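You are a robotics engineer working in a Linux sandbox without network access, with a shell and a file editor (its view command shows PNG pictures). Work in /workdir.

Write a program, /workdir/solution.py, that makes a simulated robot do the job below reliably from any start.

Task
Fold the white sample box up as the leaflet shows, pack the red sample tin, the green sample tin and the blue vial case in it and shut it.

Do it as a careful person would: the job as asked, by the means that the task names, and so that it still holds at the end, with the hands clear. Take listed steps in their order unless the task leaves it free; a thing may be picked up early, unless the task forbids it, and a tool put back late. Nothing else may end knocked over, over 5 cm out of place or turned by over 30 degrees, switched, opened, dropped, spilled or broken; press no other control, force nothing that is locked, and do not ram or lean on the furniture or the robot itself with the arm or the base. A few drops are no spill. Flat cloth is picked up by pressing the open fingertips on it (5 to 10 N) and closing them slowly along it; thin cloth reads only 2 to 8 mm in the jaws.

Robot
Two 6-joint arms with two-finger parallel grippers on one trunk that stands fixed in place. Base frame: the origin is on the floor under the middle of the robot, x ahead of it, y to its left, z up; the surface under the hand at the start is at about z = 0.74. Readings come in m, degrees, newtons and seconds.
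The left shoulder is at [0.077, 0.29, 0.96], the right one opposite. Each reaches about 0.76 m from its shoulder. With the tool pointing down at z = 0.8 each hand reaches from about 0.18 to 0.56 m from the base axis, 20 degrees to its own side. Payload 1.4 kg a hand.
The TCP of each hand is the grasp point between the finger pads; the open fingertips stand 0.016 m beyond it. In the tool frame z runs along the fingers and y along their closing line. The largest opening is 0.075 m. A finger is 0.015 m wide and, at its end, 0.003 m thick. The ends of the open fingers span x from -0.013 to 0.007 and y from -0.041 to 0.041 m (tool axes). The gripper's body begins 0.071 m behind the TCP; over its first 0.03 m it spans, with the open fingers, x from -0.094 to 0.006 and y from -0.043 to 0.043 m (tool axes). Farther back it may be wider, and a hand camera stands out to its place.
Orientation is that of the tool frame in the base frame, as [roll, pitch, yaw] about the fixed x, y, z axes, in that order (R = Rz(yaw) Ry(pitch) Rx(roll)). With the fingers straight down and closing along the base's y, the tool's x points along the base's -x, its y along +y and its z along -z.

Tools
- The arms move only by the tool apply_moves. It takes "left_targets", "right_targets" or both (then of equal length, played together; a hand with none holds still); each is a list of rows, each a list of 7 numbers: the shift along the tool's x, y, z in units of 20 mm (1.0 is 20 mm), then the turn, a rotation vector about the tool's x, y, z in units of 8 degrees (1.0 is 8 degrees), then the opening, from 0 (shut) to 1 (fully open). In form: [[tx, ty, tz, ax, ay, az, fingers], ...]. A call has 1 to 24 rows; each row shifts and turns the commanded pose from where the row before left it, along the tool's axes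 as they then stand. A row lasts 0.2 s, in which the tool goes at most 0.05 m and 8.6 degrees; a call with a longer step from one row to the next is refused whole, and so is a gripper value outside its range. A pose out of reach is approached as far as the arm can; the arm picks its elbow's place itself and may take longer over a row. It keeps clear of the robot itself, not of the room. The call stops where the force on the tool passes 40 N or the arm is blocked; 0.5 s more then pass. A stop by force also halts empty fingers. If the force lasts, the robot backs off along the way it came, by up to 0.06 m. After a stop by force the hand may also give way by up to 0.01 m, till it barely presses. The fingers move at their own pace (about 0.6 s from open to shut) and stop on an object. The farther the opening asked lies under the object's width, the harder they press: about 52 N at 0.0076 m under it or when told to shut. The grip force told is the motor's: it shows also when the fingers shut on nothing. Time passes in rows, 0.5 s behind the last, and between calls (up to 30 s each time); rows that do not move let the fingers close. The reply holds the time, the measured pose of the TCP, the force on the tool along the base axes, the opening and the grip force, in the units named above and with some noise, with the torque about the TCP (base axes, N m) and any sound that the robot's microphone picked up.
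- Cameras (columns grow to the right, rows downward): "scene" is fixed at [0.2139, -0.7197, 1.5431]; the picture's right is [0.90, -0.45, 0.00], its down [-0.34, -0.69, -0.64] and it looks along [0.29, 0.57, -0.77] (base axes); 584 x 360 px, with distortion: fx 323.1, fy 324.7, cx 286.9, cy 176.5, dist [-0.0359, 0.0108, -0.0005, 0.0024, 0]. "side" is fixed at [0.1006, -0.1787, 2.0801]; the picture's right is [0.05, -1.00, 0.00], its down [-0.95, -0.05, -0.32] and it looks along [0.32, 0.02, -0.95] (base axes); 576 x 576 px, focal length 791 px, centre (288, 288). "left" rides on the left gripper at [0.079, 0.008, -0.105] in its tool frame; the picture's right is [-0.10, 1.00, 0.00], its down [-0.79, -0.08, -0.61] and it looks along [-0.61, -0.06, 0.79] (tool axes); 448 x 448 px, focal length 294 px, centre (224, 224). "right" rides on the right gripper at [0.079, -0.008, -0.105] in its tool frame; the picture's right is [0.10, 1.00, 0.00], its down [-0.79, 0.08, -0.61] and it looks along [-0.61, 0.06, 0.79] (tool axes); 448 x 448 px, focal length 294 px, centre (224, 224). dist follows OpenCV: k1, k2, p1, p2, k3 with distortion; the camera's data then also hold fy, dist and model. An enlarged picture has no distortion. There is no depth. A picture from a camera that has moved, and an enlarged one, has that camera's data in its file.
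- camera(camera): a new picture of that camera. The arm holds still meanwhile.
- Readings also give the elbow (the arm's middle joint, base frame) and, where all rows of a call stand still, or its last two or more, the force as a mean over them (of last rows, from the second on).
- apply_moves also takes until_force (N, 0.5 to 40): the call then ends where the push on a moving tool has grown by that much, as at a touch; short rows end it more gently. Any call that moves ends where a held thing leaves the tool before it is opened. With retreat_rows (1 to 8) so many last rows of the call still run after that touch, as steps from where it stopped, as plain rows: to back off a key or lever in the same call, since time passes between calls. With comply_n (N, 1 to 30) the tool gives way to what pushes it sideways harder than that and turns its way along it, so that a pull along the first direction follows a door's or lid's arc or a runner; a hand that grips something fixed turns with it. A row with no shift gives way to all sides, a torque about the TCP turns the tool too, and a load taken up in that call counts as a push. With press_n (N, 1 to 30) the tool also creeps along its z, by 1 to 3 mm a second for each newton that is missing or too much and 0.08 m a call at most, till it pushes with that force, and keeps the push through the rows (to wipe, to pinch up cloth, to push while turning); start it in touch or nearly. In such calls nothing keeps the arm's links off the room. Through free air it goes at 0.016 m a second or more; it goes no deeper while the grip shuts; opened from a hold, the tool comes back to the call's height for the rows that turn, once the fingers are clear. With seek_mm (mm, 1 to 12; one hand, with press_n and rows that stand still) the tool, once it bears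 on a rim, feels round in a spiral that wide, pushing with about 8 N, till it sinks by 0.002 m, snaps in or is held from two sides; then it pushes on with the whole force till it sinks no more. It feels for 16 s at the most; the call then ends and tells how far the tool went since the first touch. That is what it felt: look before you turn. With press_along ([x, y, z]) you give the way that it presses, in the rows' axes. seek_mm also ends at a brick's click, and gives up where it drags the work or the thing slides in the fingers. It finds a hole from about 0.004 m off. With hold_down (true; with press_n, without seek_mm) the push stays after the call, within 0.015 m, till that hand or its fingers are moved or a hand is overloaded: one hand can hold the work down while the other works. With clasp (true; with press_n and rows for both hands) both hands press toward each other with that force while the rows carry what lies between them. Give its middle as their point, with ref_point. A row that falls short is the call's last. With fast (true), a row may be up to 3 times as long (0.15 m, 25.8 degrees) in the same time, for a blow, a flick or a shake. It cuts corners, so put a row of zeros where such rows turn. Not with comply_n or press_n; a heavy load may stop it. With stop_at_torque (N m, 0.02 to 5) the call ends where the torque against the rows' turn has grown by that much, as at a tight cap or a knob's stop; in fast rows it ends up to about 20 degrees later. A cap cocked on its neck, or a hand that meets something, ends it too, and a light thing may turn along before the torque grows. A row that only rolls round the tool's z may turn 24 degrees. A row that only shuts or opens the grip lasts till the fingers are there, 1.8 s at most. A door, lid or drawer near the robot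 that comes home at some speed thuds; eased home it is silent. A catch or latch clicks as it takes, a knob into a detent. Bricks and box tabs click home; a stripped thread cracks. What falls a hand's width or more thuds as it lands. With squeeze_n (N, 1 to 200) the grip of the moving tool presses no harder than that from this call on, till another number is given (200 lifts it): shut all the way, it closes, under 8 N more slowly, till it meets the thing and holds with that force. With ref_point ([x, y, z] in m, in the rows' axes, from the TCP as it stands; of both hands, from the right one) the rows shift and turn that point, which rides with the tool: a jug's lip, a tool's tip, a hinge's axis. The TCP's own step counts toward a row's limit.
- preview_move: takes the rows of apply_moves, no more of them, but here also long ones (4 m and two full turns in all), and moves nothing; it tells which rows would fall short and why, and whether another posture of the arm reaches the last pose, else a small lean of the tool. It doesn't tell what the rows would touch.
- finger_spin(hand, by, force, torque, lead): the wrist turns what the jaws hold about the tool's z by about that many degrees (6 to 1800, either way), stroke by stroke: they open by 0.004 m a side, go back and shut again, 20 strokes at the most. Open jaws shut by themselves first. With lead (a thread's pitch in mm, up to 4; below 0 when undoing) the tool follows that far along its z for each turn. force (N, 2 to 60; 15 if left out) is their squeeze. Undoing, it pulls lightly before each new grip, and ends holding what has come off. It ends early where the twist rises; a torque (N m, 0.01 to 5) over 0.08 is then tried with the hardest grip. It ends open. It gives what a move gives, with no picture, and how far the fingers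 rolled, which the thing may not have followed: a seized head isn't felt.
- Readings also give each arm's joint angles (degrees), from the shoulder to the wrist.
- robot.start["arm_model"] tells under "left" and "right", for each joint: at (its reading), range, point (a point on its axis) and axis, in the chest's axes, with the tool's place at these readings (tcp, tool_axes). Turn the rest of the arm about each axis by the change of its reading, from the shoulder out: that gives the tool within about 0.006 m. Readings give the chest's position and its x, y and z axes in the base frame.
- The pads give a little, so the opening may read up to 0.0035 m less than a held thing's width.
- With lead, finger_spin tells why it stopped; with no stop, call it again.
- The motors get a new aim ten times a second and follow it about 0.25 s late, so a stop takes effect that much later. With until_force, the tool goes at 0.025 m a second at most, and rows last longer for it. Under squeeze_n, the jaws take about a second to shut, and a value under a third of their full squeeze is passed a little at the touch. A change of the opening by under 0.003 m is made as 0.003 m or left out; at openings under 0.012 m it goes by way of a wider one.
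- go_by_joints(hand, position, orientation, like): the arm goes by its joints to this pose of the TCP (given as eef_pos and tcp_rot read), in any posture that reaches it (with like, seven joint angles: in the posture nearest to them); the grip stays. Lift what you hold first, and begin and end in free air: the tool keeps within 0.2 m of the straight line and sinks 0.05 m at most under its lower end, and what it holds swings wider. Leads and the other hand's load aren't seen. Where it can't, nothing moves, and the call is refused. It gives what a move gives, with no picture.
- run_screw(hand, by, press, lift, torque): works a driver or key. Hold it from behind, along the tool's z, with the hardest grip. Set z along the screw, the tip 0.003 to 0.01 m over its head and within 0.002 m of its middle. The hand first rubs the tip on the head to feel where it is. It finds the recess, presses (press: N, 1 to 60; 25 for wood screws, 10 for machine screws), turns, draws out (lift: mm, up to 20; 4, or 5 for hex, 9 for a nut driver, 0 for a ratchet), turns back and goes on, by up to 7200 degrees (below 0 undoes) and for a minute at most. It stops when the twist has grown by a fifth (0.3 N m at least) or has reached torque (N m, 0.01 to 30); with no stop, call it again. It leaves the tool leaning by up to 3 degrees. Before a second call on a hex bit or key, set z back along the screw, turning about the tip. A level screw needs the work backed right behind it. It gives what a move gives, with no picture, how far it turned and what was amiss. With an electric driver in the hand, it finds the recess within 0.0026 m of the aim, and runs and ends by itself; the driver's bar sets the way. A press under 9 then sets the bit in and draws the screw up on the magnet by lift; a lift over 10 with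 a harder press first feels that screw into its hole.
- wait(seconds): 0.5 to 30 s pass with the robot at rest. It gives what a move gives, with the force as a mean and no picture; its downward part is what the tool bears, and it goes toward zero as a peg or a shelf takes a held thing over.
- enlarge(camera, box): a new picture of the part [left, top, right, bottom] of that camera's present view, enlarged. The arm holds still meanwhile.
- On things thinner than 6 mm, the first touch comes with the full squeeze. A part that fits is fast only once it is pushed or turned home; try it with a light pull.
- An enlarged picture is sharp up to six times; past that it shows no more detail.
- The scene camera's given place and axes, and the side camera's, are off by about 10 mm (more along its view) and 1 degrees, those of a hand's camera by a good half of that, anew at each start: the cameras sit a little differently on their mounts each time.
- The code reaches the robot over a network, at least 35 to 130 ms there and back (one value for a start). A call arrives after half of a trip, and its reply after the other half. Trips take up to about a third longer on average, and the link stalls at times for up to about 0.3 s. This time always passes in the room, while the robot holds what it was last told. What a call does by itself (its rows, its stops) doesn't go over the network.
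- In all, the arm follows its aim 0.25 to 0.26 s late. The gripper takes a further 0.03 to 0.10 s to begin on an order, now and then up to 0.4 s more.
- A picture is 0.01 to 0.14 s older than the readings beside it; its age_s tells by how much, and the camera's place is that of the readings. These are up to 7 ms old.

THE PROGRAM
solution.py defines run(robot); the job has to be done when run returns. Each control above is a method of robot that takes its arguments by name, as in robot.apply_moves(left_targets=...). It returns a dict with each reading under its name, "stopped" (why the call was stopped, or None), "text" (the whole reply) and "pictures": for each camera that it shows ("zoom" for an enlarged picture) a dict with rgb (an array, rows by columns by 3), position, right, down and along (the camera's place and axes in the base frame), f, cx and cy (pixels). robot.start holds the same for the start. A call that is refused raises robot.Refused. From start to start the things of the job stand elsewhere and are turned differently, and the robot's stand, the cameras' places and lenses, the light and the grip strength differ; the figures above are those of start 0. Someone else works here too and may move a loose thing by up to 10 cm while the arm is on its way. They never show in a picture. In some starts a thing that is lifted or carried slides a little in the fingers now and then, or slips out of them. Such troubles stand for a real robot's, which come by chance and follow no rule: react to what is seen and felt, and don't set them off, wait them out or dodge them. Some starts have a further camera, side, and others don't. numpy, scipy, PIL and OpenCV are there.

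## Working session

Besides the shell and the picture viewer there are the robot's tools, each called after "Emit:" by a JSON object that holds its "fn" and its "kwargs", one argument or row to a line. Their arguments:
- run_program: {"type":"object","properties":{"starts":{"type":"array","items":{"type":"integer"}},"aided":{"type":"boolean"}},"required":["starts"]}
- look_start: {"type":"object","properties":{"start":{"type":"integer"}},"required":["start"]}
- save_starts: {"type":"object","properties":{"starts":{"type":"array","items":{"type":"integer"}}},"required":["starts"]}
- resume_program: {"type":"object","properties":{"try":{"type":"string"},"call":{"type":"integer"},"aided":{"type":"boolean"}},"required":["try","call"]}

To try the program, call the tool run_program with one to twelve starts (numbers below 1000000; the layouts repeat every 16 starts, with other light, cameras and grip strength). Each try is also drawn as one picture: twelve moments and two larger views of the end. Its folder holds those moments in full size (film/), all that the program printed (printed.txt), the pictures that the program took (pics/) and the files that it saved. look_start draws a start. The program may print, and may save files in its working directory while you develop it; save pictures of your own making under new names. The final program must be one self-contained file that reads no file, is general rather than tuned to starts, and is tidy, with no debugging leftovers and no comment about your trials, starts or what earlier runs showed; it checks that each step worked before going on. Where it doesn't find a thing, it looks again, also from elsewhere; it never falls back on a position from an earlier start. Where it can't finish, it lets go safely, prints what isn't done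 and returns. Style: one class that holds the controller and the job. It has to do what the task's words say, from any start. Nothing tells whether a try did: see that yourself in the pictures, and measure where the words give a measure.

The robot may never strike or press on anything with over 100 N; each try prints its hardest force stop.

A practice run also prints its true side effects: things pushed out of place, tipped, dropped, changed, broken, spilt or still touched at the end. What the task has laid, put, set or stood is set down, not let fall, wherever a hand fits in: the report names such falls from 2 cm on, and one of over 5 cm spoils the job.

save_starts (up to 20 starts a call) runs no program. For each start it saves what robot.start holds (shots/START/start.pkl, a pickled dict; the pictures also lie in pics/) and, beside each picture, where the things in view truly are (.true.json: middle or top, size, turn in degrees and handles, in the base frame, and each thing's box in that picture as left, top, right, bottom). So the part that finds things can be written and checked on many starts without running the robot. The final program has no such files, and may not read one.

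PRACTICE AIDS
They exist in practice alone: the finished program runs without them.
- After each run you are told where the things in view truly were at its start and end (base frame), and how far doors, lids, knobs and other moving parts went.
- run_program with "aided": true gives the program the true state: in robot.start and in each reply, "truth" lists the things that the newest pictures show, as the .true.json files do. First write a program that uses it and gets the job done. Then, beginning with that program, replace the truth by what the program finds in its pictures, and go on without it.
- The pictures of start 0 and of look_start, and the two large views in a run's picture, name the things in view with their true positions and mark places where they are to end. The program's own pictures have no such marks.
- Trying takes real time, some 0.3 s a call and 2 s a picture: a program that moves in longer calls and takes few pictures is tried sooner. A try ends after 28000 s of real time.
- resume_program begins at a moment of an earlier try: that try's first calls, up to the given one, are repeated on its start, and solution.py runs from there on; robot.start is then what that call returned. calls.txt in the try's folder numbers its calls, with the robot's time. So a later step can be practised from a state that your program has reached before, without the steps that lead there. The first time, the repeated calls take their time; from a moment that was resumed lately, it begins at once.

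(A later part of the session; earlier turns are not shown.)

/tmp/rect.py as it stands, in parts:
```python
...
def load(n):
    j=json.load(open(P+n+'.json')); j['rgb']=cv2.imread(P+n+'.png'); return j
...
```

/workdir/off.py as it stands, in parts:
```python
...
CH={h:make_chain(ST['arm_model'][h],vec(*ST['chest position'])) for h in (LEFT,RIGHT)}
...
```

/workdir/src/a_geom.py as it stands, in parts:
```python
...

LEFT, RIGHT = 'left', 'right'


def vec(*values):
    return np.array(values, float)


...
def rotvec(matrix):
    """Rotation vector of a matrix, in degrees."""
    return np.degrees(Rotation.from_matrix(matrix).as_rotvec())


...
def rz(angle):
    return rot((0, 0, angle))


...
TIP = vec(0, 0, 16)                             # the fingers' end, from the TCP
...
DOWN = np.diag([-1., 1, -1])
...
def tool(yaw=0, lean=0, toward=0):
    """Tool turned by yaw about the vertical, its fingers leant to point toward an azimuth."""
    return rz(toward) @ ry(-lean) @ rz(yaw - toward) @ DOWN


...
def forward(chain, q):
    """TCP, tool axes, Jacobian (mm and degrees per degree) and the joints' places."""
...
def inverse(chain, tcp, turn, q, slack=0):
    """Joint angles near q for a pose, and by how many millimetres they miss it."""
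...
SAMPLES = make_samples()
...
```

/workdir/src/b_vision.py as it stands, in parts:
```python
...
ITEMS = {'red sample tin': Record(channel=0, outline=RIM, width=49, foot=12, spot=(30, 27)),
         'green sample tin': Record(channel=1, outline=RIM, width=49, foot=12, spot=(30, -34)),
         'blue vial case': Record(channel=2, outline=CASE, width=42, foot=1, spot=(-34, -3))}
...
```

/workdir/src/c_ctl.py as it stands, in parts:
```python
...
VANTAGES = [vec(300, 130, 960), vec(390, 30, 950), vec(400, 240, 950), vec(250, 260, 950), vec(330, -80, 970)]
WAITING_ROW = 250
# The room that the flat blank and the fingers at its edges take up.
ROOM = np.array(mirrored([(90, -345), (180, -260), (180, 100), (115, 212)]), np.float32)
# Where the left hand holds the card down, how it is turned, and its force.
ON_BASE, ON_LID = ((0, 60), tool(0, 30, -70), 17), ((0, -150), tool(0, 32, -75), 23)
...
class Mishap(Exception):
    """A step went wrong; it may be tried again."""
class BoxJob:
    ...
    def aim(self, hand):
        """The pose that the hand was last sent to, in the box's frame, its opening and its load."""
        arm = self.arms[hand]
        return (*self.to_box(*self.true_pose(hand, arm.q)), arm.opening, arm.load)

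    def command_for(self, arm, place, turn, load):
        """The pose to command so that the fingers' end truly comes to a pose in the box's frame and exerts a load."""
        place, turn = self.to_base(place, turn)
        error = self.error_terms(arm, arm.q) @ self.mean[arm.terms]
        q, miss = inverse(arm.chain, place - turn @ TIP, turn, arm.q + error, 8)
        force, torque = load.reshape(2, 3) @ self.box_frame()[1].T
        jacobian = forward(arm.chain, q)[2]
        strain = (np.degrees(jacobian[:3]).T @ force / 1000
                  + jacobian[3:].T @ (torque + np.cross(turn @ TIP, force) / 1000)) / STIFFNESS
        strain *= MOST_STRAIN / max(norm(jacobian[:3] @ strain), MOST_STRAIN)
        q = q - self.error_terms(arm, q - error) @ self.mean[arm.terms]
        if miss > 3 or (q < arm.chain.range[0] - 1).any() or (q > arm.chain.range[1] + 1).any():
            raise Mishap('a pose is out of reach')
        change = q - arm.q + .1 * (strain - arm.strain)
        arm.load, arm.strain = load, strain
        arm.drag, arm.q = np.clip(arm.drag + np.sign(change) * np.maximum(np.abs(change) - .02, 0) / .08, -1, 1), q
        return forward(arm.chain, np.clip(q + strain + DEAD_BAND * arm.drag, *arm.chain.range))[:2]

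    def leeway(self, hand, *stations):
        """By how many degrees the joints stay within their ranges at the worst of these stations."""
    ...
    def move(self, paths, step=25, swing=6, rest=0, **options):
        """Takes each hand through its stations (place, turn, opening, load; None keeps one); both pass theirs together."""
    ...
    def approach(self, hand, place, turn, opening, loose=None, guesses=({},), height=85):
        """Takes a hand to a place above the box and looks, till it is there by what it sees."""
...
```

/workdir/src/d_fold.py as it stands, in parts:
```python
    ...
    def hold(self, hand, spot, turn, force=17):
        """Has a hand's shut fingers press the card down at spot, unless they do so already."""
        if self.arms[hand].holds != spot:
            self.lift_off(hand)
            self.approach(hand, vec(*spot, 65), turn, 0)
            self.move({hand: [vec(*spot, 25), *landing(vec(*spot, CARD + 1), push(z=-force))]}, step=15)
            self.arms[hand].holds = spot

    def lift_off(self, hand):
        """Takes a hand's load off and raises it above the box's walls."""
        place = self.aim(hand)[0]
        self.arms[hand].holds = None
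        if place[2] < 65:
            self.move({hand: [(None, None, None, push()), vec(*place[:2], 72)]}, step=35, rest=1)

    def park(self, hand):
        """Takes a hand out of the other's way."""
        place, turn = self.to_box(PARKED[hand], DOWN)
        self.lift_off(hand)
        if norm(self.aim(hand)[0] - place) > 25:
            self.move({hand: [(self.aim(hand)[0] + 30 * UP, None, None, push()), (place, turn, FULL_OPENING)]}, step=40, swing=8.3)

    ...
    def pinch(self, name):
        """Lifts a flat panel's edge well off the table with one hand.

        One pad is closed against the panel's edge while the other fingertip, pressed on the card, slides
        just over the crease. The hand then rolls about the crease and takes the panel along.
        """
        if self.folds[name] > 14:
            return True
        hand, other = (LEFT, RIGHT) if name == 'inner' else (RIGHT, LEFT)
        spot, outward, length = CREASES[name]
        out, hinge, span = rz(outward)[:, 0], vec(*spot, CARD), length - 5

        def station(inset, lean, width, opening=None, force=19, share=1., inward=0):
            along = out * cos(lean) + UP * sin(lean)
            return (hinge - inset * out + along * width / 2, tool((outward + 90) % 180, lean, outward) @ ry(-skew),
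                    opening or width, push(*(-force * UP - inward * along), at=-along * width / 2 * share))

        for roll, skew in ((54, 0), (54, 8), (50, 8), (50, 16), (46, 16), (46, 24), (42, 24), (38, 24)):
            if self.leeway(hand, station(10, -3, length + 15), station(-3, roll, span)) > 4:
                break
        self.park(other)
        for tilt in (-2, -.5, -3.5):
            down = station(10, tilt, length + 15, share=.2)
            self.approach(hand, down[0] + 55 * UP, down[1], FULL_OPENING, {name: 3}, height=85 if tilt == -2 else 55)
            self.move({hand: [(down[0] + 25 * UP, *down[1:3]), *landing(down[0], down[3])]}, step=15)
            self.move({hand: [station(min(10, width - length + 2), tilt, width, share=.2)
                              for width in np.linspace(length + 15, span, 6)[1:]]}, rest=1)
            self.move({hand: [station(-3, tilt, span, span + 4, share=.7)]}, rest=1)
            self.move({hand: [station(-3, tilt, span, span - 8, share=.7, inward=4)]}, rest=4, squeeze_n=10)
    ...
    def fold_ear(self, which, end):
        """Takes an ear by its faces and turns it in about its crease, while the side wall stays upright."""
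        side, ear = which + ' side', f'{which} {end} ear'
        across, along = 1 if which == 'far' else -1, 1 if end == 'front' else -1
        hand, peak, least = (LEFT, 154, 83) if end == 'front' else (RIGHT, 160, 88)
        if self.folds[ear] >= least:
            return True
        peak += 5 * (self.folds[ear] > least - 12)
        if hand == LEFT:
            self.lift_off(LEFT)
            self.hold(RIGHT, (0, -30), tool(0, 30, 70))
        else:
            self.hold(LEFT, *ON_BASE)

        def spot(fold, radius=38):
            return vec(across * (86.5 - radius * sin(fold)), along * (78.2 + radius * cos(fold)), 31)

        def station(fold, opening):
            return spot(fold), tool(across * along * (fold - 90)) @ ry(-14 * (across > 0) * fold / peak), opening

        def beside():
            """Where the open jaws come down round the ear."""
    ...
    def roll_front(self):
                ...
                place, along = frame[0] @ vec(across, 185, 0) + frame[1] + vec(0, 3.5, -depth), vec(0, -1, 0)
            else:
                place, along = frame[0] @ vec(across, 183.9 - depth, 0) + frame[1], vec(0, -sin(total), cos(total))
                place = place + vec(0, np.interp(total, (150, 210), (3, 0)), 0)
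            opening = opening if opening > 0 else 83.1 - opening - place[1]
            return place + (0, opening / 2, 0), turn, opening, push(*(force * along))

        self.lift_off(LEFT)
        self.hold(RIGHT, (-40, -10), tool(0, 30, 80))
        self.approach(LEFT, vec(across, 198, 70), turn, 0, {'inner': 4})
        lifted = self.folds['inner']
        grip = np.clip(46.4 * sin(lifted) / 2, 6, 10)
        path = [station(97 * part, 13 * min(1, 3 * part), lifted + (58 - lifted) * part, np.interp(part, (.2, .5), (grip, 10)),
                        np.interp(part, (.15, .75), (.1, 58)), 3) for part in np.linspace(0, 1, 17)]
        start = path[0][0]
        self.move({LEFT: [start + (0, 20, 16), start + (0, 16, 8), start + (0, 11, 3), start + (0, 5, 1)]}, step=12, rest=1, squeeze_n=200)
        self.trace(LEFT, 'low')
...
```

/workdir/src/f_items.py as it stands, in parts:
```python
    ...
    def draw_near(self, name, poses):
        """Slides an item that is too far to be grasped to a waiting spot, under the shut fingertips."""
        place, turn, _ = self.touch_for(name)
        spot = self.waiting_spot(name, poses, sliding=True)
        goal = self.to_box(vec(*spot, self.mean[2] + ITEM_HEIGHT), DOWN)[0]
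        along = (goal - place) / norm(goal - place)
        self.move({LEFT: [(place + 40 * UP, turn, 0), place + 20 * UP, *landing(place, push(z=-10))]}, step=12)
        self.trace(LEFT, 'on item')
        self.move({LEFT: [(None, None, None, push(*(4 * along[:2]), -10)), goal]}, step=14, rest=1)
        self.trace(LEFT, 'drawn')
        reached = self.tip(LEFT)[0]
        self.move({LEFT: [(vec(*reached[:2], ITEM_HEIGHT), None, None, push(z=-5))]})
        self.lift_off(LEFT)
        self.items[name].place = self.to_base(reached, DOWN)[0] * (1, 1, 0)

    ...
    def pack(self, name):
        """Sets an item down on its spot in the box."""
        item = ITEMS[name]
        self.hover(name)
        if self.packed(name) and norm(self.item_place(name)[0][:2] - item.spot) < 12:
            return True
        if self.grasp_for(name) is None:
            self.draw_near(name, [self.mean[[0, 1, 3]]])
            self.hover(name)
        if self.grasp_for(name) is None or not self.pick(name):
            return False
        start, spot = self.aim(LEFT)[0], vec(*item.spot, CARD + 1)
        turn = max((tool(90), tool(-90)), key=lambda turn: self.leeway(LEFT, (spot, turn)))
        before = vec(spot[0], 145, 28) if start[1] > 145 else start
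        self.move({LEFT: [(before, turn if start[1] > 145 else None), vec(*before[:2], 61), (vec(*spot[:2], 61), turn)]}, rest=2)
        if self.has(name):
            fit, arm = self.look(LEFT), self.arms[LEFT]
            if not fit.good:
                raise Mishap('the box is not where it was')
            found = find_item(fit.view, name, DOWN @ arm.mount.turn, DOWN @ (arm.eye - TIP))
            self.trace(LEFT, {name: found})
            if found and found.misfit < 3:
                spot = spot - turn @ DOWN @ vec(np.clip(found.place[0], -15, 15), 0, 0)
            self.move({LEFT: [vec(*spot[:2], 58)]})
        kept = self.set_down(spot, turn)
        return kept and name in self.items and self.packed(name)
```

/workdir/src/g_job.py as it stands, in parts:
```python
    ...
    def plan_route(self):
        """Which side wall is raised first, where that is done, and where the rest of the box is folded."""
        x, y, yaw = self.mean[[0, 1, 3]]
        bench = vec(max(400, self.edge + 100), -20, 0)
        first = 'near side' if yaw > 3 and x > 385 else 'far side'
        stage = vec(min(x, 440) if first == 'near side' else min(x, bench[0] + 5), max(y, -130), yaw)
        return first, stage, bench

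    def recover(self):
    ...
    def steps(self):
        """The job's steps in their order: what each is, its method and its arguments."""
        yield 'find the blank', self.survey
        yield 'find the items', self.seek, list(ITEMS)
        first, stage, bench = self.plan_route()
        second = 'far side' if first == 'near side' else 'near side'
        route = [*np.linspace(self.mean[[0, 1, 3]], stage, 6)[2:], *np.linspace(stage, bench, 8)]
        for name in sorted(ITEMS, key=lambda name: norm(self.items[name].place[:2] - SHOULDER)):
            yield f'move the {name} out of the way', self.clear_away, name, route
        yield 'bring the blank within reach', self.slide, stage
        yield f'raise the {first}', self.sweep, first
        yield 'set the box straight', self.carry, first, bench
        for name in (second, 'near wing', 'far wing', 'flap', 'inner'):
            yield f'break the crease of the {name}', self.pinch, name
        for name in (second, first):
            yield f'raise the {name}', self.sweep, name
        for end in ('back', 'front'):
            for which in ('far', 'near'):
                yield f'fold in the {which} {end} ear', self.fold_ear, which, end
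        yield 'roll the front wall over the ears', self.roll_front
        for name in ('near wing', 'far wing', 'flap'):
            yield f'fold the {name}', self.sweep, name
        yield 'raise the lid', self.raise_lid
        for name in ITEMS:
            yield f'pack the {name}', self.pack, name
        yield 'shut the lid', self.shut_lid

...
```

```bash
cd /workdir && cat dry.py && cat off.py && ls exp | tail -20
```

```text
"dry run of the whole job with perfect kinematics: least joint margin, wrist distance and wrist x for each step"
exec(open('/workdir/off.py').read())
EDGE={0:312,2:312,7:312,8:312,1:262,3:262,4:262,5:262,11:262,14:262}
class Dry(BoxJob):
    def __init__(s,n):
        st=pickle.load(open(f'shots/{n}/start.pkl','rb')); BoxJob.__init__(s,Record(start=st,Refused=KeyError)); s.n=n; s.T={}
        for f in glob.glob(f'shots/{n}/pics/*.true.json'):
            j=json.load(open(f)); j=j if isinstance(j,list) else j.get('things',j)
            for t in j: s.T.setdefault(t['name'],t)
        s.true={k:Record(place=vec(*s.T[k]['centre'][:2],0)*1000,yaw=s.T[k]['yaw'],misfit=0) for k in ITEMS}; s.edge=EDGE.get(n%16,212); s.reset()
    def reset(s): s.low=(99,); s.gap=999; s.wx=999; s.rows=0; s.notes=''
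    def call(s,c,**k):
        s.rows+=len(k.get('left_targets',k.get('right_targets',[])))+3+k.get('seconds',0)*5
        return {'stopped':None,'text':'click click'}
    def read_joints(s,h): return getattr(s.arms[h],'q',s.arms[h].chain.at)
    def read_pose(s,h): return forward(s.arms[h].chain,s.read_joints(h))[:2]
    def width(s,h): return ITEMS[s.held].width if s.held and h==LEFT else 46
    def has(s,n): return True
    def grip(s,h): return 20
    def trace(s,*a): pass
    def fixed_views(s): return []
    def command_for(s,arm,place,turn,load):
        r=BoxJob.command_for(s,arm,place,turn,load); q=arm.q; c=arm.chain
        m=np.r_[np.minimum(q-c.range[0],c.range[1]-q),(q[2]-25)/2]; h='L' if arm is s.arms[LEFT] else 'R'
        if m.min()<s.low[0]: s.low=(m.min(),h+str(m.argmin()),place.round())
        W=[forward(a.chain,a.q)[3][4] for a in s.arms.values()]; s.gap=min(s.gap,norm(W[0]-W[1])); s.wx=min(s.wx,forward(c,q)[3][4][0])
        return r
    def look(s,h,loose=None,guesses=({},)):
        s.folds.update(guesses[0])
        for k in loose or {}:
            if 'ear' in k and s.folds[k]>60: s.folds[k]=max(s.folds[k],90)
        return Record(good=True,view=None)
    def see_items(s):
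        for k in ITEMS: s.items.setdefault(k,s.true[k])
        return dict(s.items)
    def set_down(s,place,turn):
        n=s.held; r=BoxJob.set_down(s,place,turn); s.items[n].yaw=np.degrees(np.arctan2(-turn[1,0],-turn[0,0]))+s.mean[3]; s.notes+=f' put {s.items[n].place[:2].round()}'; return r
    def draw_near(s,n,p):
        a=s.items[n].place[:2]; t=s.touch_for(n)[1]; BoxJob.draw_near(s,n,p); s.notes+=f' draw {a}->{s.items[n].place[:2].round()} lean {np.degrees(np.arccos(-t[2,2])):.0f}'
    def survey(s):
        b=s.T['white sample box']; pose=(b['centre'][0]*1000,b['centre'][1]*1000,b['yaw']%360-180)
        s.fixed_views=lambda:[None]; globals()['find_blank']=lambda v:(1,pose); globals()['find_table_edge']=lambda v,p:p[0]-s.edge
        return BoxJob.survey(s)
find_item=lambda *a:None
for n in map(int,sys.argv[2:]):
    s=Dry(n); tot=0; print('== layout',n,LAY[n][:2]*1000,np.degrees(LAY[n][2]).round(),'edge',s.edge)
    for what,step,*a in s.steps():
        s.reset()
        try: ok=step(*a); ok=ok or step(*a)
        except Mishap as m: ok=m
        tot+=s.rows*.2
        if what.startswith('bring'): s.notes+=f' {a[0]}'
        if s.rows and (ok is not True and ok is not np.True_ or s.low[0]<float(sys.argv[1]) or s.gap<215 or s.wx<215 or s.notes): print(f'  {what[:34]:34s} {ok} low {s.low[0]:.0f} {s.low[1:]} gap {s.gap:.0f} wx {s.wx:.0f} {s.rows*.2:.0f}s{s.notes}'.replace('array',''))
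    print('  total',round(tot))
import os,sys,glob,pickle,json
os.chdir('/workdir')
exec(''.join(open(_f).read() for _f in sorted(glob.glob('src/[a-h]_*.py'))))
np.set_printoptions(precision=1,suppress=True,linewidth=200)
def loadpic(f):
    f=f.rsplit('.',1)[0]; j=json.load(open(f+'.json')); j['rgb']=cv2.imread(f+'.png')[...,::-1]; return j
LAY=np.load('layouts.npy')
def tile(ims,cols,w,out='v/a.png'):
    ims=[cv2.resize(i,(w,int(i.shape[0]*w/i.shape[1])),interpolation=cv2.INTER_AREA) for i in ims]; h=max(i.shape[0] for i in ims)
    M=np.zeros((h*((len(ims)+cols-1)//cols),w*cols,3),np.uint8)
    for k,i in enumerate(ims): M[k//cols*h:k//cols*h+i.shape[0],k%cols*w:k%cols*w+w]=i
    cv2.imwrite(out,M)
ST=pickle.load(open('shots/1/start.pkl','rb'))
CH={h:make_chain(ST['arm_model'][h],vec(*ST['chest position'])) for h in (LEFT,RIGHT)}
def reach(h,box,p,T,q=None):
    "joint angles and the least margin to a limit (deg); box=(x,y,yaw)"
    B=rz(box[2]); P=vec(box[0],box[1],740)+B@p; T=B@T; c=CH[h]
    q,m=inverse(c,P-T@TIP,T,c.at if q is None else q,30)
    if m>1 or q[2]<2: return q,-99
    return q,min((q-c.range[0]).min(),(c.range[1]-q).min(),(q[2]-25)/2)
exec(open('src/x_dbg.py').read())
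def offline(run, mark, pic, call=None):
    "a Dbg whose camera gives that picture"
    s=Dbg.__new__(Dbg); s.__dict__.update(pickle.load(open(f'runs/{run}/mark_{mark}.pkl','rb')))
    P=loadpic(f'runs/{run}/pics/{pic}'); h=pic.split('_')[1]; a=s.arms[h]; v=make_view(P); T=v.turn@a.mount.turn.T; tcp=v.eye-T@a.mount.eye
    q=inverse(a.chain,tcp,T,a.q,5)[0]; q7=np.zeros(7); q7[JOINTS]=q
    s.state={h+'_eef_pos':tcp/1000,h+'_tcp_rot':Rotation.from_matrix(T).as_euler('xyz',degrees=True),h+'_joint angles':q7,h+'_width':a.opening/1000}
    s.call=lambda c,**k:{'pictures':{h:P}}
    return s,h
i6.py
p1.py
p10.py
p2.py
p3.py
p4.py
p5.py
p6.py
p7.py
p8.py
p9.py
q1.py
q2.py
q3.py
q4.py
r1.py
r2.py
r3.py
r4.py
s1.py
```

View /workdir/start0/pics/000_side.png

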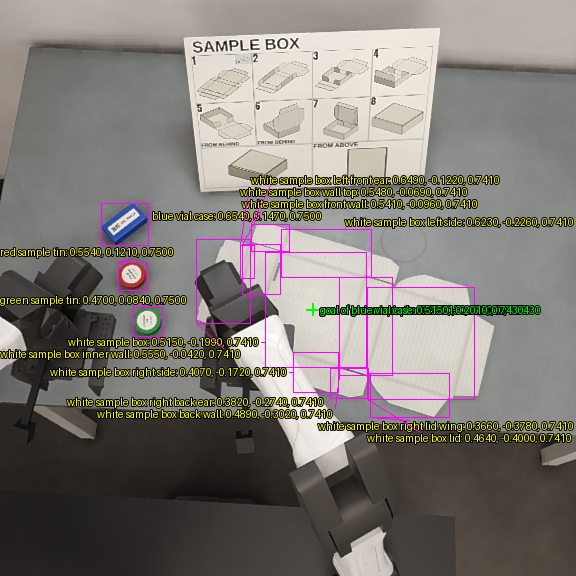

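```bash
cd /workdir && python3 - <<'E'
exec(open('off.py').read())
for h in CH:
    c=CH[h]; print(h); print(c.at); print(c.range); print(c.points); print(c.axes); print(c.tcp)
E
cat exp/i6.py | head -60; time python3 dry.py 5 15
```

```text
left
[16.2 13.1 89.6 77.2 90.4 15.6]
[[-148.  -88.    2.  -88.    2. -118.]
 [ 173.  118.  175.   88.  178.  118.]]
[[  59.9  300.   919.2]
 [  79.1  294.4  960.1]
 [ 136.7  277.7 1217.2]
 [ 379.   207.4 1221.7]
 [ 417.   196.4 1147.7]
 [ 379.2  207.7 1112.4]]
[[ 0.   0.  -1. ]
 [ 0.3  1.   0. ]
 [ 0.3  1.   0. ]
 [ 0.3  1.   0. ]
 [ 1.  -0.3  0. ]
 [-0.  -0.   1. ]]
[335.6 208.9 981.3]
right
[33.5 19.4 88.3 72.2 90.  32.5]
[[-148.  -88.    2.  -88.    2. -118.]
 [ 173.  118.  175.   88.  178.  118.]]
[[  59.9 -300.   919.2]
 [  76.6 -288.9  960.1]
 [ 149.6 -240.6 1209.1]
 [ 359.5 -101.8 1191.8]
 [ 392.6  -80.  1117.8]
 [ 359.7 -101.8 1082.5]]
[[ 0.   0.   1. ]
 [-0.6  0.8  0. ]
 [-0.6  0.8  0. ]
 [-0.6  0.8  0. ]
 [-0.8 -0.6 -0. ]
 [ 0.   0.  -1. ]]
[ 315.8 -102.4  951.4]


def run(robot):
    s = Dbg.make(robot); R = RIGHT; L = LEFT
    s.swing_lid(); print(s.ang())
    s.mark('over')
    s.tuck_flap()
    print(s.ang())
    s.call('wait', seconds=5); s.look(L, {'lid': 3}, [{'lid': a} for a in (90, 80, 65, 50)]); print(s.ang())
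    s.zoom('scene', (0, -0, 40), 350)
    s.call('wait', seconds=20); s.zoom('side', (0, -0, 40), 350); print(s.ang())
    s.mark('shut')
== layout 15 [353.  -45.2] -352.0 edge 212
  raise the far side                 True low 5 ('L3', ([-28., 181., 249.])) gap 157 wx 327 50s
  raise the near side                True low 26 ('R3', ([ -70., -310.,  160.])) gap 120 wx 259 25s
  fold in the far back ear           True low 14 ('R6', ([  98., -113.,   96.])) gap 164 wx 304 25s
  fold in the near back ear          True low 9 ('R5', ([ -99., -112.,   73.])) gap 130 wx 342 26s
  fold in the far front ear          True low 7 ('L6', ([ 98., 113.,  96.])) gap 139 wx 429 34s
  fold in the near front ear         True low 2 ('L5', ([-99., 112.,  73.])) gap 107 wx 340 26s
  roll the front wall over the ears  True low 2 ('L3', ([-57.,  78.,  80.])) gap 136 wx 420 27s
  fold the near wing                 True low 1 ('L3', ([-57.,  78.,  85.])) gap 22 wx 289 25s
  fold the far wing                  True low 17 ('R6', ([ 150., -205.,   85.])) gap 174 wx 330 18s
  raise the lid                      True low 0 ('R3', ([   0., -320.,  149.])) gap 234 wx 441 41s
  pack the red sample tin            True low 4 ('L6', ([136., 270.,  85.])) gap 378 wx 458 34s draw [588. 240.]->[536. 250.] lean 10 put [430.   7.]
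  pack the green sample tin          a pose is out of reach low -0 ('L5', ([30., 78., 61.])) gap 382 wx 349 9s
  pack the blue vial case            True low 19 ('L6', ([-34.,  -3.,  72.])) gap 355 wx 350 21s put [366. -23.]
  shut the lid                       True low 1 ('L3', ([  0.,  51., 150.])) gap 207 wx 390 43s
  total 557
real	0m5.781s
user	0m5.917s
sys	0m0.068s
```

```bash
cd /workdir && python3 - <<'E'
exec(open('off.py').read())
for n in range(16):
    T={}
    for f in glob.glob(f'shots/{n}/pics/*.true.json'):
        j=json.load(open(f)); j=j if isinstance(j,list) else j.get('things',j)
        for t in j: T.setdefault(t['name'],t)
    print(n,[ (k,[v for kk,v in t.items() if kk in('centre','size','yaw')]) for k,t in T.items() if not k.startswith('white') and k not in ITEMS and not k.startswith('goal')], [(k[0],(vec(*T[k]['centre'][:2])*1000).round().tolist()) for k in ITEMS])
E
```

```text
0 [] [('r', [554.0, 121.0]), ('g', [470.0, 84.0]), ('b', [654.0, 147.0])]
1 [] [('r', [609.0, 261.0]), ('g', [442.0, 226.0]), ('b', [313.0, 186.0])]
2 [] [('r', [646.0, 112.0]), ('g', [484.0, 89.0]), ('b', [637.0, -30.0])]
3 [] [('r', [377.0, 67.0]), ('g', [390.0, 223.0]), ('b', [557.0, 104.0])]
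4 [] [('r', [398.0, 110.0]), ('g', [448.0, 20.0]), ('b', [649.0, 95.0])]
5 [] [('r', [477.0, -9.0]), ('g', [501.0, 120.0]), ('b', [597.0, 14.0])]
6 [] [('r', [654.0, 135.0]), ('g', [516.0, 75.0]), ('b', [432.0, 291.0])]
7 [] [('r', [415.0, 246.0]), ('g', [630.0, 142.0]), ('b', [657.0, 14.0])]
8 [] [('r', [384.0, 182.0]), ('g', [413.0, 282.0]), ('b', [551.0, 266.0])]
9 [('box leaflet', [[0.719, -0.207, 0.873], [0.42, 0.193, 0.265], -81.0])] [('r', [404.0, 111.0]), ('g', [264.0, 38.0]), ('b', [509.0, 110.0])]
10 [] [('r', [591.0, 116.0]), ('g', [348.0, 104.0]), ('b', [470.0, 178.0])]
11 [] [('r', [405.0, 253.0]), ('g', [517.0, 145.0]), ('b', [623.0, 126.0])]
12 [] [('r', [340.0, 133.0]), ('g', [512.0, 163.0]), ('b', [514.0, 268.0])]
13 [] [('r', [355.0, 218.0]), ('g', [409.0, 101.0]), ('b', [497.0, 69.0])]
14 [] [('r', [385.0, 234.0]), ('g', [458.0, 220.0]), ('b', [550.0, 235.0])]
15 [] [('r', [588.0, 240.0]), ('g', [267.0, 242.0]), ('b', [358.0, 295.0])]
```

```bash
cd /workdir && python3 - <<'E'
import re
def sub(f,a,b,n=1):
    s=open(f).read(); assert s.count(a)>=1,(f,a); open(f,'w').write(s.replace(a,b) if n==0 else s.replace(a,b,n))
sub('src/c_ctl.py','''        q, miss = inverse(arm.chain, place - turn @ TIP, turn, arm.q + error, 8)
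''','''        q, miss = inverse(arm.chain, place - turn @ TIP, turn, arm.q + error, 16)
        excess = q - np.clip(q, arm.chain.range[0] + error + 1, arm.chain.range[1] + error - 1)
        if miss > 3 or np.abs(excess).max() > 8:
            raise Mishap('a pose is out of reach')
        for _ in range(3 * excess.any()):   # at a joint's limit the tool's turn gives way, not its place
            tcp, turn, jacobian, _ = forward(arm.chain, q - excess)
            q[:3] += np.linalg.lstsq(jacobian[:3, :3], place - turn @ TIP - tcp, rcond=.05)[0]
        q = q - excess
''')
sub('src/c_ctl.py','''        if miss > 3 or (q < arm.chain.range[0] - 1).any() or (q > arm.chain.range[1] + 1).any():
            raise Mishap('a pose is out of reach')
''','')
sub('src/c_ctl.py','''LEFT, RIGHT''','LEFT, RIGHT')
sub('src/a_geom.py',"LEFT, RIGHT = 'left', 'right'\n","LEFT, RIGHT = 'left', 'right'\nOTHER = {LEFT: RIGHT, RIGHT: LEFT}\n")
sub('src/d_fold.py','''            self.lift_off(hand)
            self.approach(hand, vec(*spot, 65), turn, 0)''','''            self.park(OTHER[hand])
            self.lift_off(hand)
            self.approach(hand, vec(*spot, 65), turn, 0)''')
sub('src/d_fold.py','''        hand, other = (LEFT, RIGHT) if name == 'inner' else (RIGHT, LEFT)
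''','''        hand = LEFT if name == 'inner' else RIGHT
''')
sub('src/d_fold.py','self.park(other)','self.park(OTHER[hand])')
sub('src/d_fold.py','''        if hand == LEFT:
            self.lift_off(LEFT)
            self.hold(RIGHT, (0, -30), tool(0, 30, 70))
        else:
            self.hold(LEFT, *ON_BASE)
''','''        self.hold(OTHER[hand], *(((0, -30), tool(0, 30, 70)) if hand == LEFT else ON_BASE))
''')
sub('src/d_fold.py','''        self.lift_off(LEFT)
        self.hold(RIGHT, (-40, -10)''','''        self.hold(RIGHT, (-40, -10)''')
sub('src/f_items.py','''        turn = max((tool(90), tool(-90)), key=lambda turn: self.leeway(LEFT, (spot, turn)))
        before = vec(spot[0], 145, 28) if start[1] > 145 else start
        self.move({LEFT: [(before, turn if start[1] > 145 else None), vec(*before[:2], 61), (vec(*spot[:2], 61), turn)]}, rest=2)
''','''        yaw = max((90, -90), key=lambda yaw: self.leeway(LEFT, (spot, tool(yaw))))
        turn, halfway = tool(yaw), tool((yaw + rotvec(self.aim(LEFT)[1] @ DOWN)[2]) / 2)
        before = vec(spot[0], 145, 28) if start[1] > 145 else start
        self.move({LEFT: [(before, halfway), vec(*before[:2], 61), (vec(*spot[:2], 61), turn)]}, rest=2)
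''')
sub('src/g_job.py','''        first = 'near side' if yaw > 3 and x > 385 else 'far side'
        stage = vec(min(x, 440) if first == 'near side' else min(x, bench[0] + 5), max(y, -130), yaw)
        return first, stage, bench
''','''        if y < -142:    # on its way to the left the blank has to pass in front of the leaflet
            x, y = min(x, FREE_DEPTH - (SAMPLES[:, 1:3] @ rz(yaw)[0, :2]).max()), -130
        first = 'near side' if yaw > 3 and x > 395 else 'far side'
        return first, vec(min(x, 440 if first == 'near side' else bench[0] + 5), y, yaw), bench
''')
sub('src/g_job.py','''        yield 'bring the blank within reach', self.slide, stage
''','''        yield 'draw the blank near', self.slide, vec(stage[0], self.mean[1])
        yield 'slide the blank to the left', self.slide, stage[:2]
''')
sub('src/g_job.py','''route = [*np.linspace(self.mean[[0, 1, 3]], stage, 6)[2:], *np.linspace(stage, bench, 8)]''',
'''drawn = vec(stage[0], self.mean[1], stage[2])
        route = [*np.linspace(self.mean[[0, 1, 3]], drawn, 4)[1:], *np.linspace(drawn, stage, 4), *np.linspace(stage, bench, 8)]''')
sub('src/g_job.py',"vec(stage[0], self.mean[1])\n","drawn[:2]\n")
sub('src/c_ctl.py','WAITING_ROW = 250\n','WAITING_ROW = 250\nFREE_DEPTH = 592    # the leaflet stands beyond this x\n')
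sub('dry.py',"s.gap<215 or s.wx<215","s.gap<150 or s.wx<215")
sub('dry.py',"what.startswith('bring')","what.startswith(('slide','draw'))")
E
(python3 dry.py 3 0 1 2 3 4 5 6 7 > /tmp/d1 2>&1 & python3 dry.py 3 8 9 10 11 12 13 14 15 > /tmp/d2 2>&1; wait); cat /tmp/d1 /tmp/d2 | grep -v "pack the.*True low [1-9][0-9]" | cut -c1-170
```

```text
== layout 0 [ 515.  -199.1] -14.0 edge 312
  move the green sample tin out of t True low 10 ('L6', ([-112.,  264.,   85.])) gap 426 wx 377 17s put [469. 250.]
  move the red sample tin out of the True low 2 ('L6', ([-91., 440.,  85.])) gap 524 wx 552 15s draw [554. 121.]->[533. 250.] lean 10
  draw the blank near                True low -0 ('L6', ([-91., 440.,  96.])) gap 526 wx 393 14s [ 417. -199.]
  slide the blank to the left        True low 30 ('R6', ([-11.,  57.,  72.])) gap 447 wx 486 10s [ 417. -130.]
  raise the near side                True low 26 ('R3', ([ -82., -310.,  160.])) gap 120 wx 272 25s
  fold in the near back ear          True low 10 ('R5', ([ -99., -112.,   73.])) gap 131 wx 355 26s
  fold in the far front ear          True low 1 ('L6', ([ 98., 113.,  96.])) gap 140 wx 393 36s
  fold in the near front ear         True low 3 ('L5', ([-99., 112.,  73.])) gap 108 wx 352 26s
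  roll the front wall over the ears  True low 1 ('L3', ([-58.,  95.,  79.])) gap 148 wx 393 29s
  fold the near wing                 True low 1 ('L3', ([-56.,  77.,  85.])) gap 150 wx 301 29s
  raise the lid                      True low 1 ('R3', ([   0., -320.,  149.])) gap 234 wx 413 42s
  pack the red sample tin            True low 2 ('L6', ([121., 270.,  85.])) gap 378 wx 471 21s put [442.   7.]
  pack the green sample tin          a pose is out of reach low 1 ('L5', ([ 30., -12.,  61.])) gap 382 wx 471 10s
  pack the blue vial case            False low 13 ('L6', ([242., 167., 101.])) gap 655 wx 489 25s draw [654. 147.]->[524. 180.] lean 30 draw [524. 180.]->[524. 180.] lean
  shut the lid                       True low 1 ('L3', ([  0.,  51., 150.])) gap 210 wx 484 42s
  total 618
== layout 1 [412.6 -60. ] -348.0 edge 262
  move the blue vial case out of the True low 12 ('L3', ([-71., 209., 220.])) gap 442 wx 350 19s put [322. 250.]
  raise the near side                True low 6 ('R3', ([-106.,  -35.,   18.])) gap 113 wx 279 55s
  break the crease of the far side   True low 0 ('R6', ([109., -45.,  85.])) gap 330 wx 332 21s
  break the crease of the near wing  True low 0 ('R6', ([109., -45.,  85.])) gap 372 wx 328 22s
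  raise the far side                 True low -6 ('R6', ([162., -45.,  85.])) gap 232 wx 413 26s
  fold in the near back ear          True low 9 ('R5', ([ -99., -112.,   73.])) gap 130 wx 342 26s
  fold in the far front ear          True low 7 ('L6', ([ 98., 113.,  96.])) gap 139 wx 393 36s
  fold in the near front ear         True low 2 ('L5', ([-99., 112.,  73.])) gap 107 wx 340 26s
  roll the front wall over the ears  True low 1 ('L3', ([-57.,  78.,  80.])) gap 147 wx 393 29s
  fold the near wing                 True low 1 ('L3', ([-57.,  78.,  85.])) gap 149 wx 289 29s
  raise the lid                      True low 1 ('R3', ([   0., -320.,  149.])) gap 234 wx 413 42s
  pack the red sample tin            True low 4 ('L6', ([131., 270.,  85.])) gap 378 wx 458 33s draw [609. 261.]->[531. 250.] lean 15 put [430.   7.]
  pack the green sample tin          a pose is out of reach low 1 ('L5', ([ 30., -12.,  61.])) gap 382 wx 458 10s
  shut the lid                       True low 1 ('L3', ([  0.,  51., 150.])) gap 207 wx 390 43s
  total 591
== layout 2 [ 460.1 -202.6] -344.0 edge 312
  move the green sample tin out of t True low 5 ('L6', ([104., 274.,  85.])) gap 431 wx 378 17s put [485. 250.]
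  draw the blank near                True low 18 ('L6', ([149., 429., 102.])) gap 529 wx 393 13s [ 402.7 -203. ]
  slide the blank to the left        True low 30 ('R6', ([30., 57., 72.])) gap 446 wx 482 10s [ 402.7 -130. ]
  raise the near side                True low 7 ('R3', ([-106.,  -35.,   18.])) gap 112 wx 276 53s
  set the box straight               True low 27 ('L3', ([ 26., 431., 160.])) gap 148 wx 319 14s
  raise the far side                 a pose is out of reach low 4 ('R6', ([140., -69.,  92.])) gap 286 wx 413 7s
  fold in the near back ear          True low 10 ('R5', ([ -99., -112.,   73.])) gap 131 wx 355 26s
  fold in the far front ear          True low 11 ('L6', ([ 78., 118.,  96.])) gap 140 wx 393 36s
  fold in the near front ear         True low 3 ('L5', ([-99., 112.,  73.])) gap 108 wx 352 26s
  roll the front wall over the ears  True low 1 ('L3', ([-58., 104.,  82.])) gap 148 wx 393 29s
  fold the near wing                 True low 1 ('L3', ([-56.,  77.,  85.])) gap 150 wx 301 29s
  raise the lid                      True low 1 ('R3', ([   0., -320.,  149.])) gap 234 wx 413 42s
Traceback (most recent call last):
  File "/workdir/dry.py", line 49, in <module>
    try: ok=step(*a); ok=ok or step(*a)
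            ~~~~^^^^
  File "<string>", line 1389, in pack
TypeError: unsupported operand type(s) for -: 'NoneType' and 'float'
== layout 8 [507.  -41.4] -331.0 edge 312
  find the blank                     True low 1 ('R6', ([-48., -38., 120.])) gap 261 wx 340 11s
  move the red sample tin out of the True low 12 ('L3', ([-98., 250., 220.])) gap 449 wx 377 16s put [357. 250.]
  draw the blank near                True low 8 ('R6', ([-50., -35.,  85.])) gap 398 wx 393 13s [440. -41.]
  raise the near side                True low 1 ('R3', ([-108.,  -35.,   16.])) gap 114 wx 316 54s
  set the box straight               True low 27 ('L3', ([ 59., 358., 160.])) gap 148 wx 345 14s
  raise the far side                 a pose is out of reach low 4 ('R6', ([140., -69.,  92.])) gap 286 wx 413 7s
  fold in the near back ear          True low 10 ('R5', ([ -99., -112.,   73.])) gap 131 wx 355 26s
  fold in the far front ear          True low 11 ('L6', ([ 78., 118.,  96.])) gap 140 wx 393 36s
  fold in the near front ear         True low 3 ('L5', ([-99., 112.,  73.])) gap 108 wx 352 26s
  roll the front wall over the ears  True low 1 ('L3', ([-58., 104.,  82.])) gap 148 wx 393 29s
  fold the near wing                 True low 1 ('L3', ([-56.,  77.,  85.])) gap 150 wx 301 29s
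  raise the lid                      True low 1 ('R3', ([   0., -320.,  149.])) gap 234 wx 413 42s
  pack the red sample tin            True low 8 ('L6', ([30., 27., 72.])) gap 378 wx 440 21s put [442.   7.]
  pack the green sample tin          a pose is out of reach low 1 ('L5', ([ 30., -12.,  61.])) gap 382 wx 471 10s
  pack the blue vial case            True low 5 ('L6', ([120., 269.,  85.])) gap 355 wx 403 32s draw [551. 266.]->[532. 249.] lean 10 put [378. -23.]
  shut the lid                       True low 1 ('L3', ([  0.,  51., 150.])) gap 210 wx 403 43s
  total 583
== layout 9 [ 388.9 -339.7] -6.0 edge 212
  move the green sample tin out of t True low 12 ('L3', ([-138.,  458.,  220.])) gap 354 wx 334 17s put [280. 250.]
  move the red sample tin out of the True low 28 ('L6', ([-32., 450.,  85.])) gap 433 wx 363 16s put [400. 250.]
  move the blue vial case out of the True low 11 ('L6', ([ 72., 460.,  85.])) gap 498 wx 483 18s put [512. 250.]
  slide the blank to the left        True low 10 ('L6', ([ 61., 600., 102.])) gap 442 wx 393 15s [ 389. -130.]
  raise the near side                True low 26 ('R3', ([ -70., -310.,  160.])) gap 120 wx 259 25s
  fold in the near back ear          True low 9 ('R5', ([ -99., -112.,   73.])) gap 130 wx 342 26s
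  fold in the far front ear          True low 7 ('L6', ([ 98., 113.,  96.])) gap 139 wx 393 36s
  fold in the near front ear         True low 2 ('L5', ([-99., 112.,  73.])) gap 107 wx 340 26s
  roll the front wall over the ears  True low 1 ('L3', ([-57.,  78.,  80.])) gap 147 wx 393 29s
  fold the near wing                 True low 1 ('L3', ([-57.,  78.,  85.])) gap 149 wx 289 29s
  raise the lid                      True low 1 ('R3', ([   0., -320.,  149.])) gap 234 wx 413 42s
Traceback (most recent call last):
  File "/workdir/dry.py", line 49, in <module>
    try: ok=step(*a); ok=ok or step(*a)
            ~~~~^^^^
  File "<string>", line 1389, in pack
TypeError: unsupported operand type(s) for -: 'NoneType' and 'float'
```

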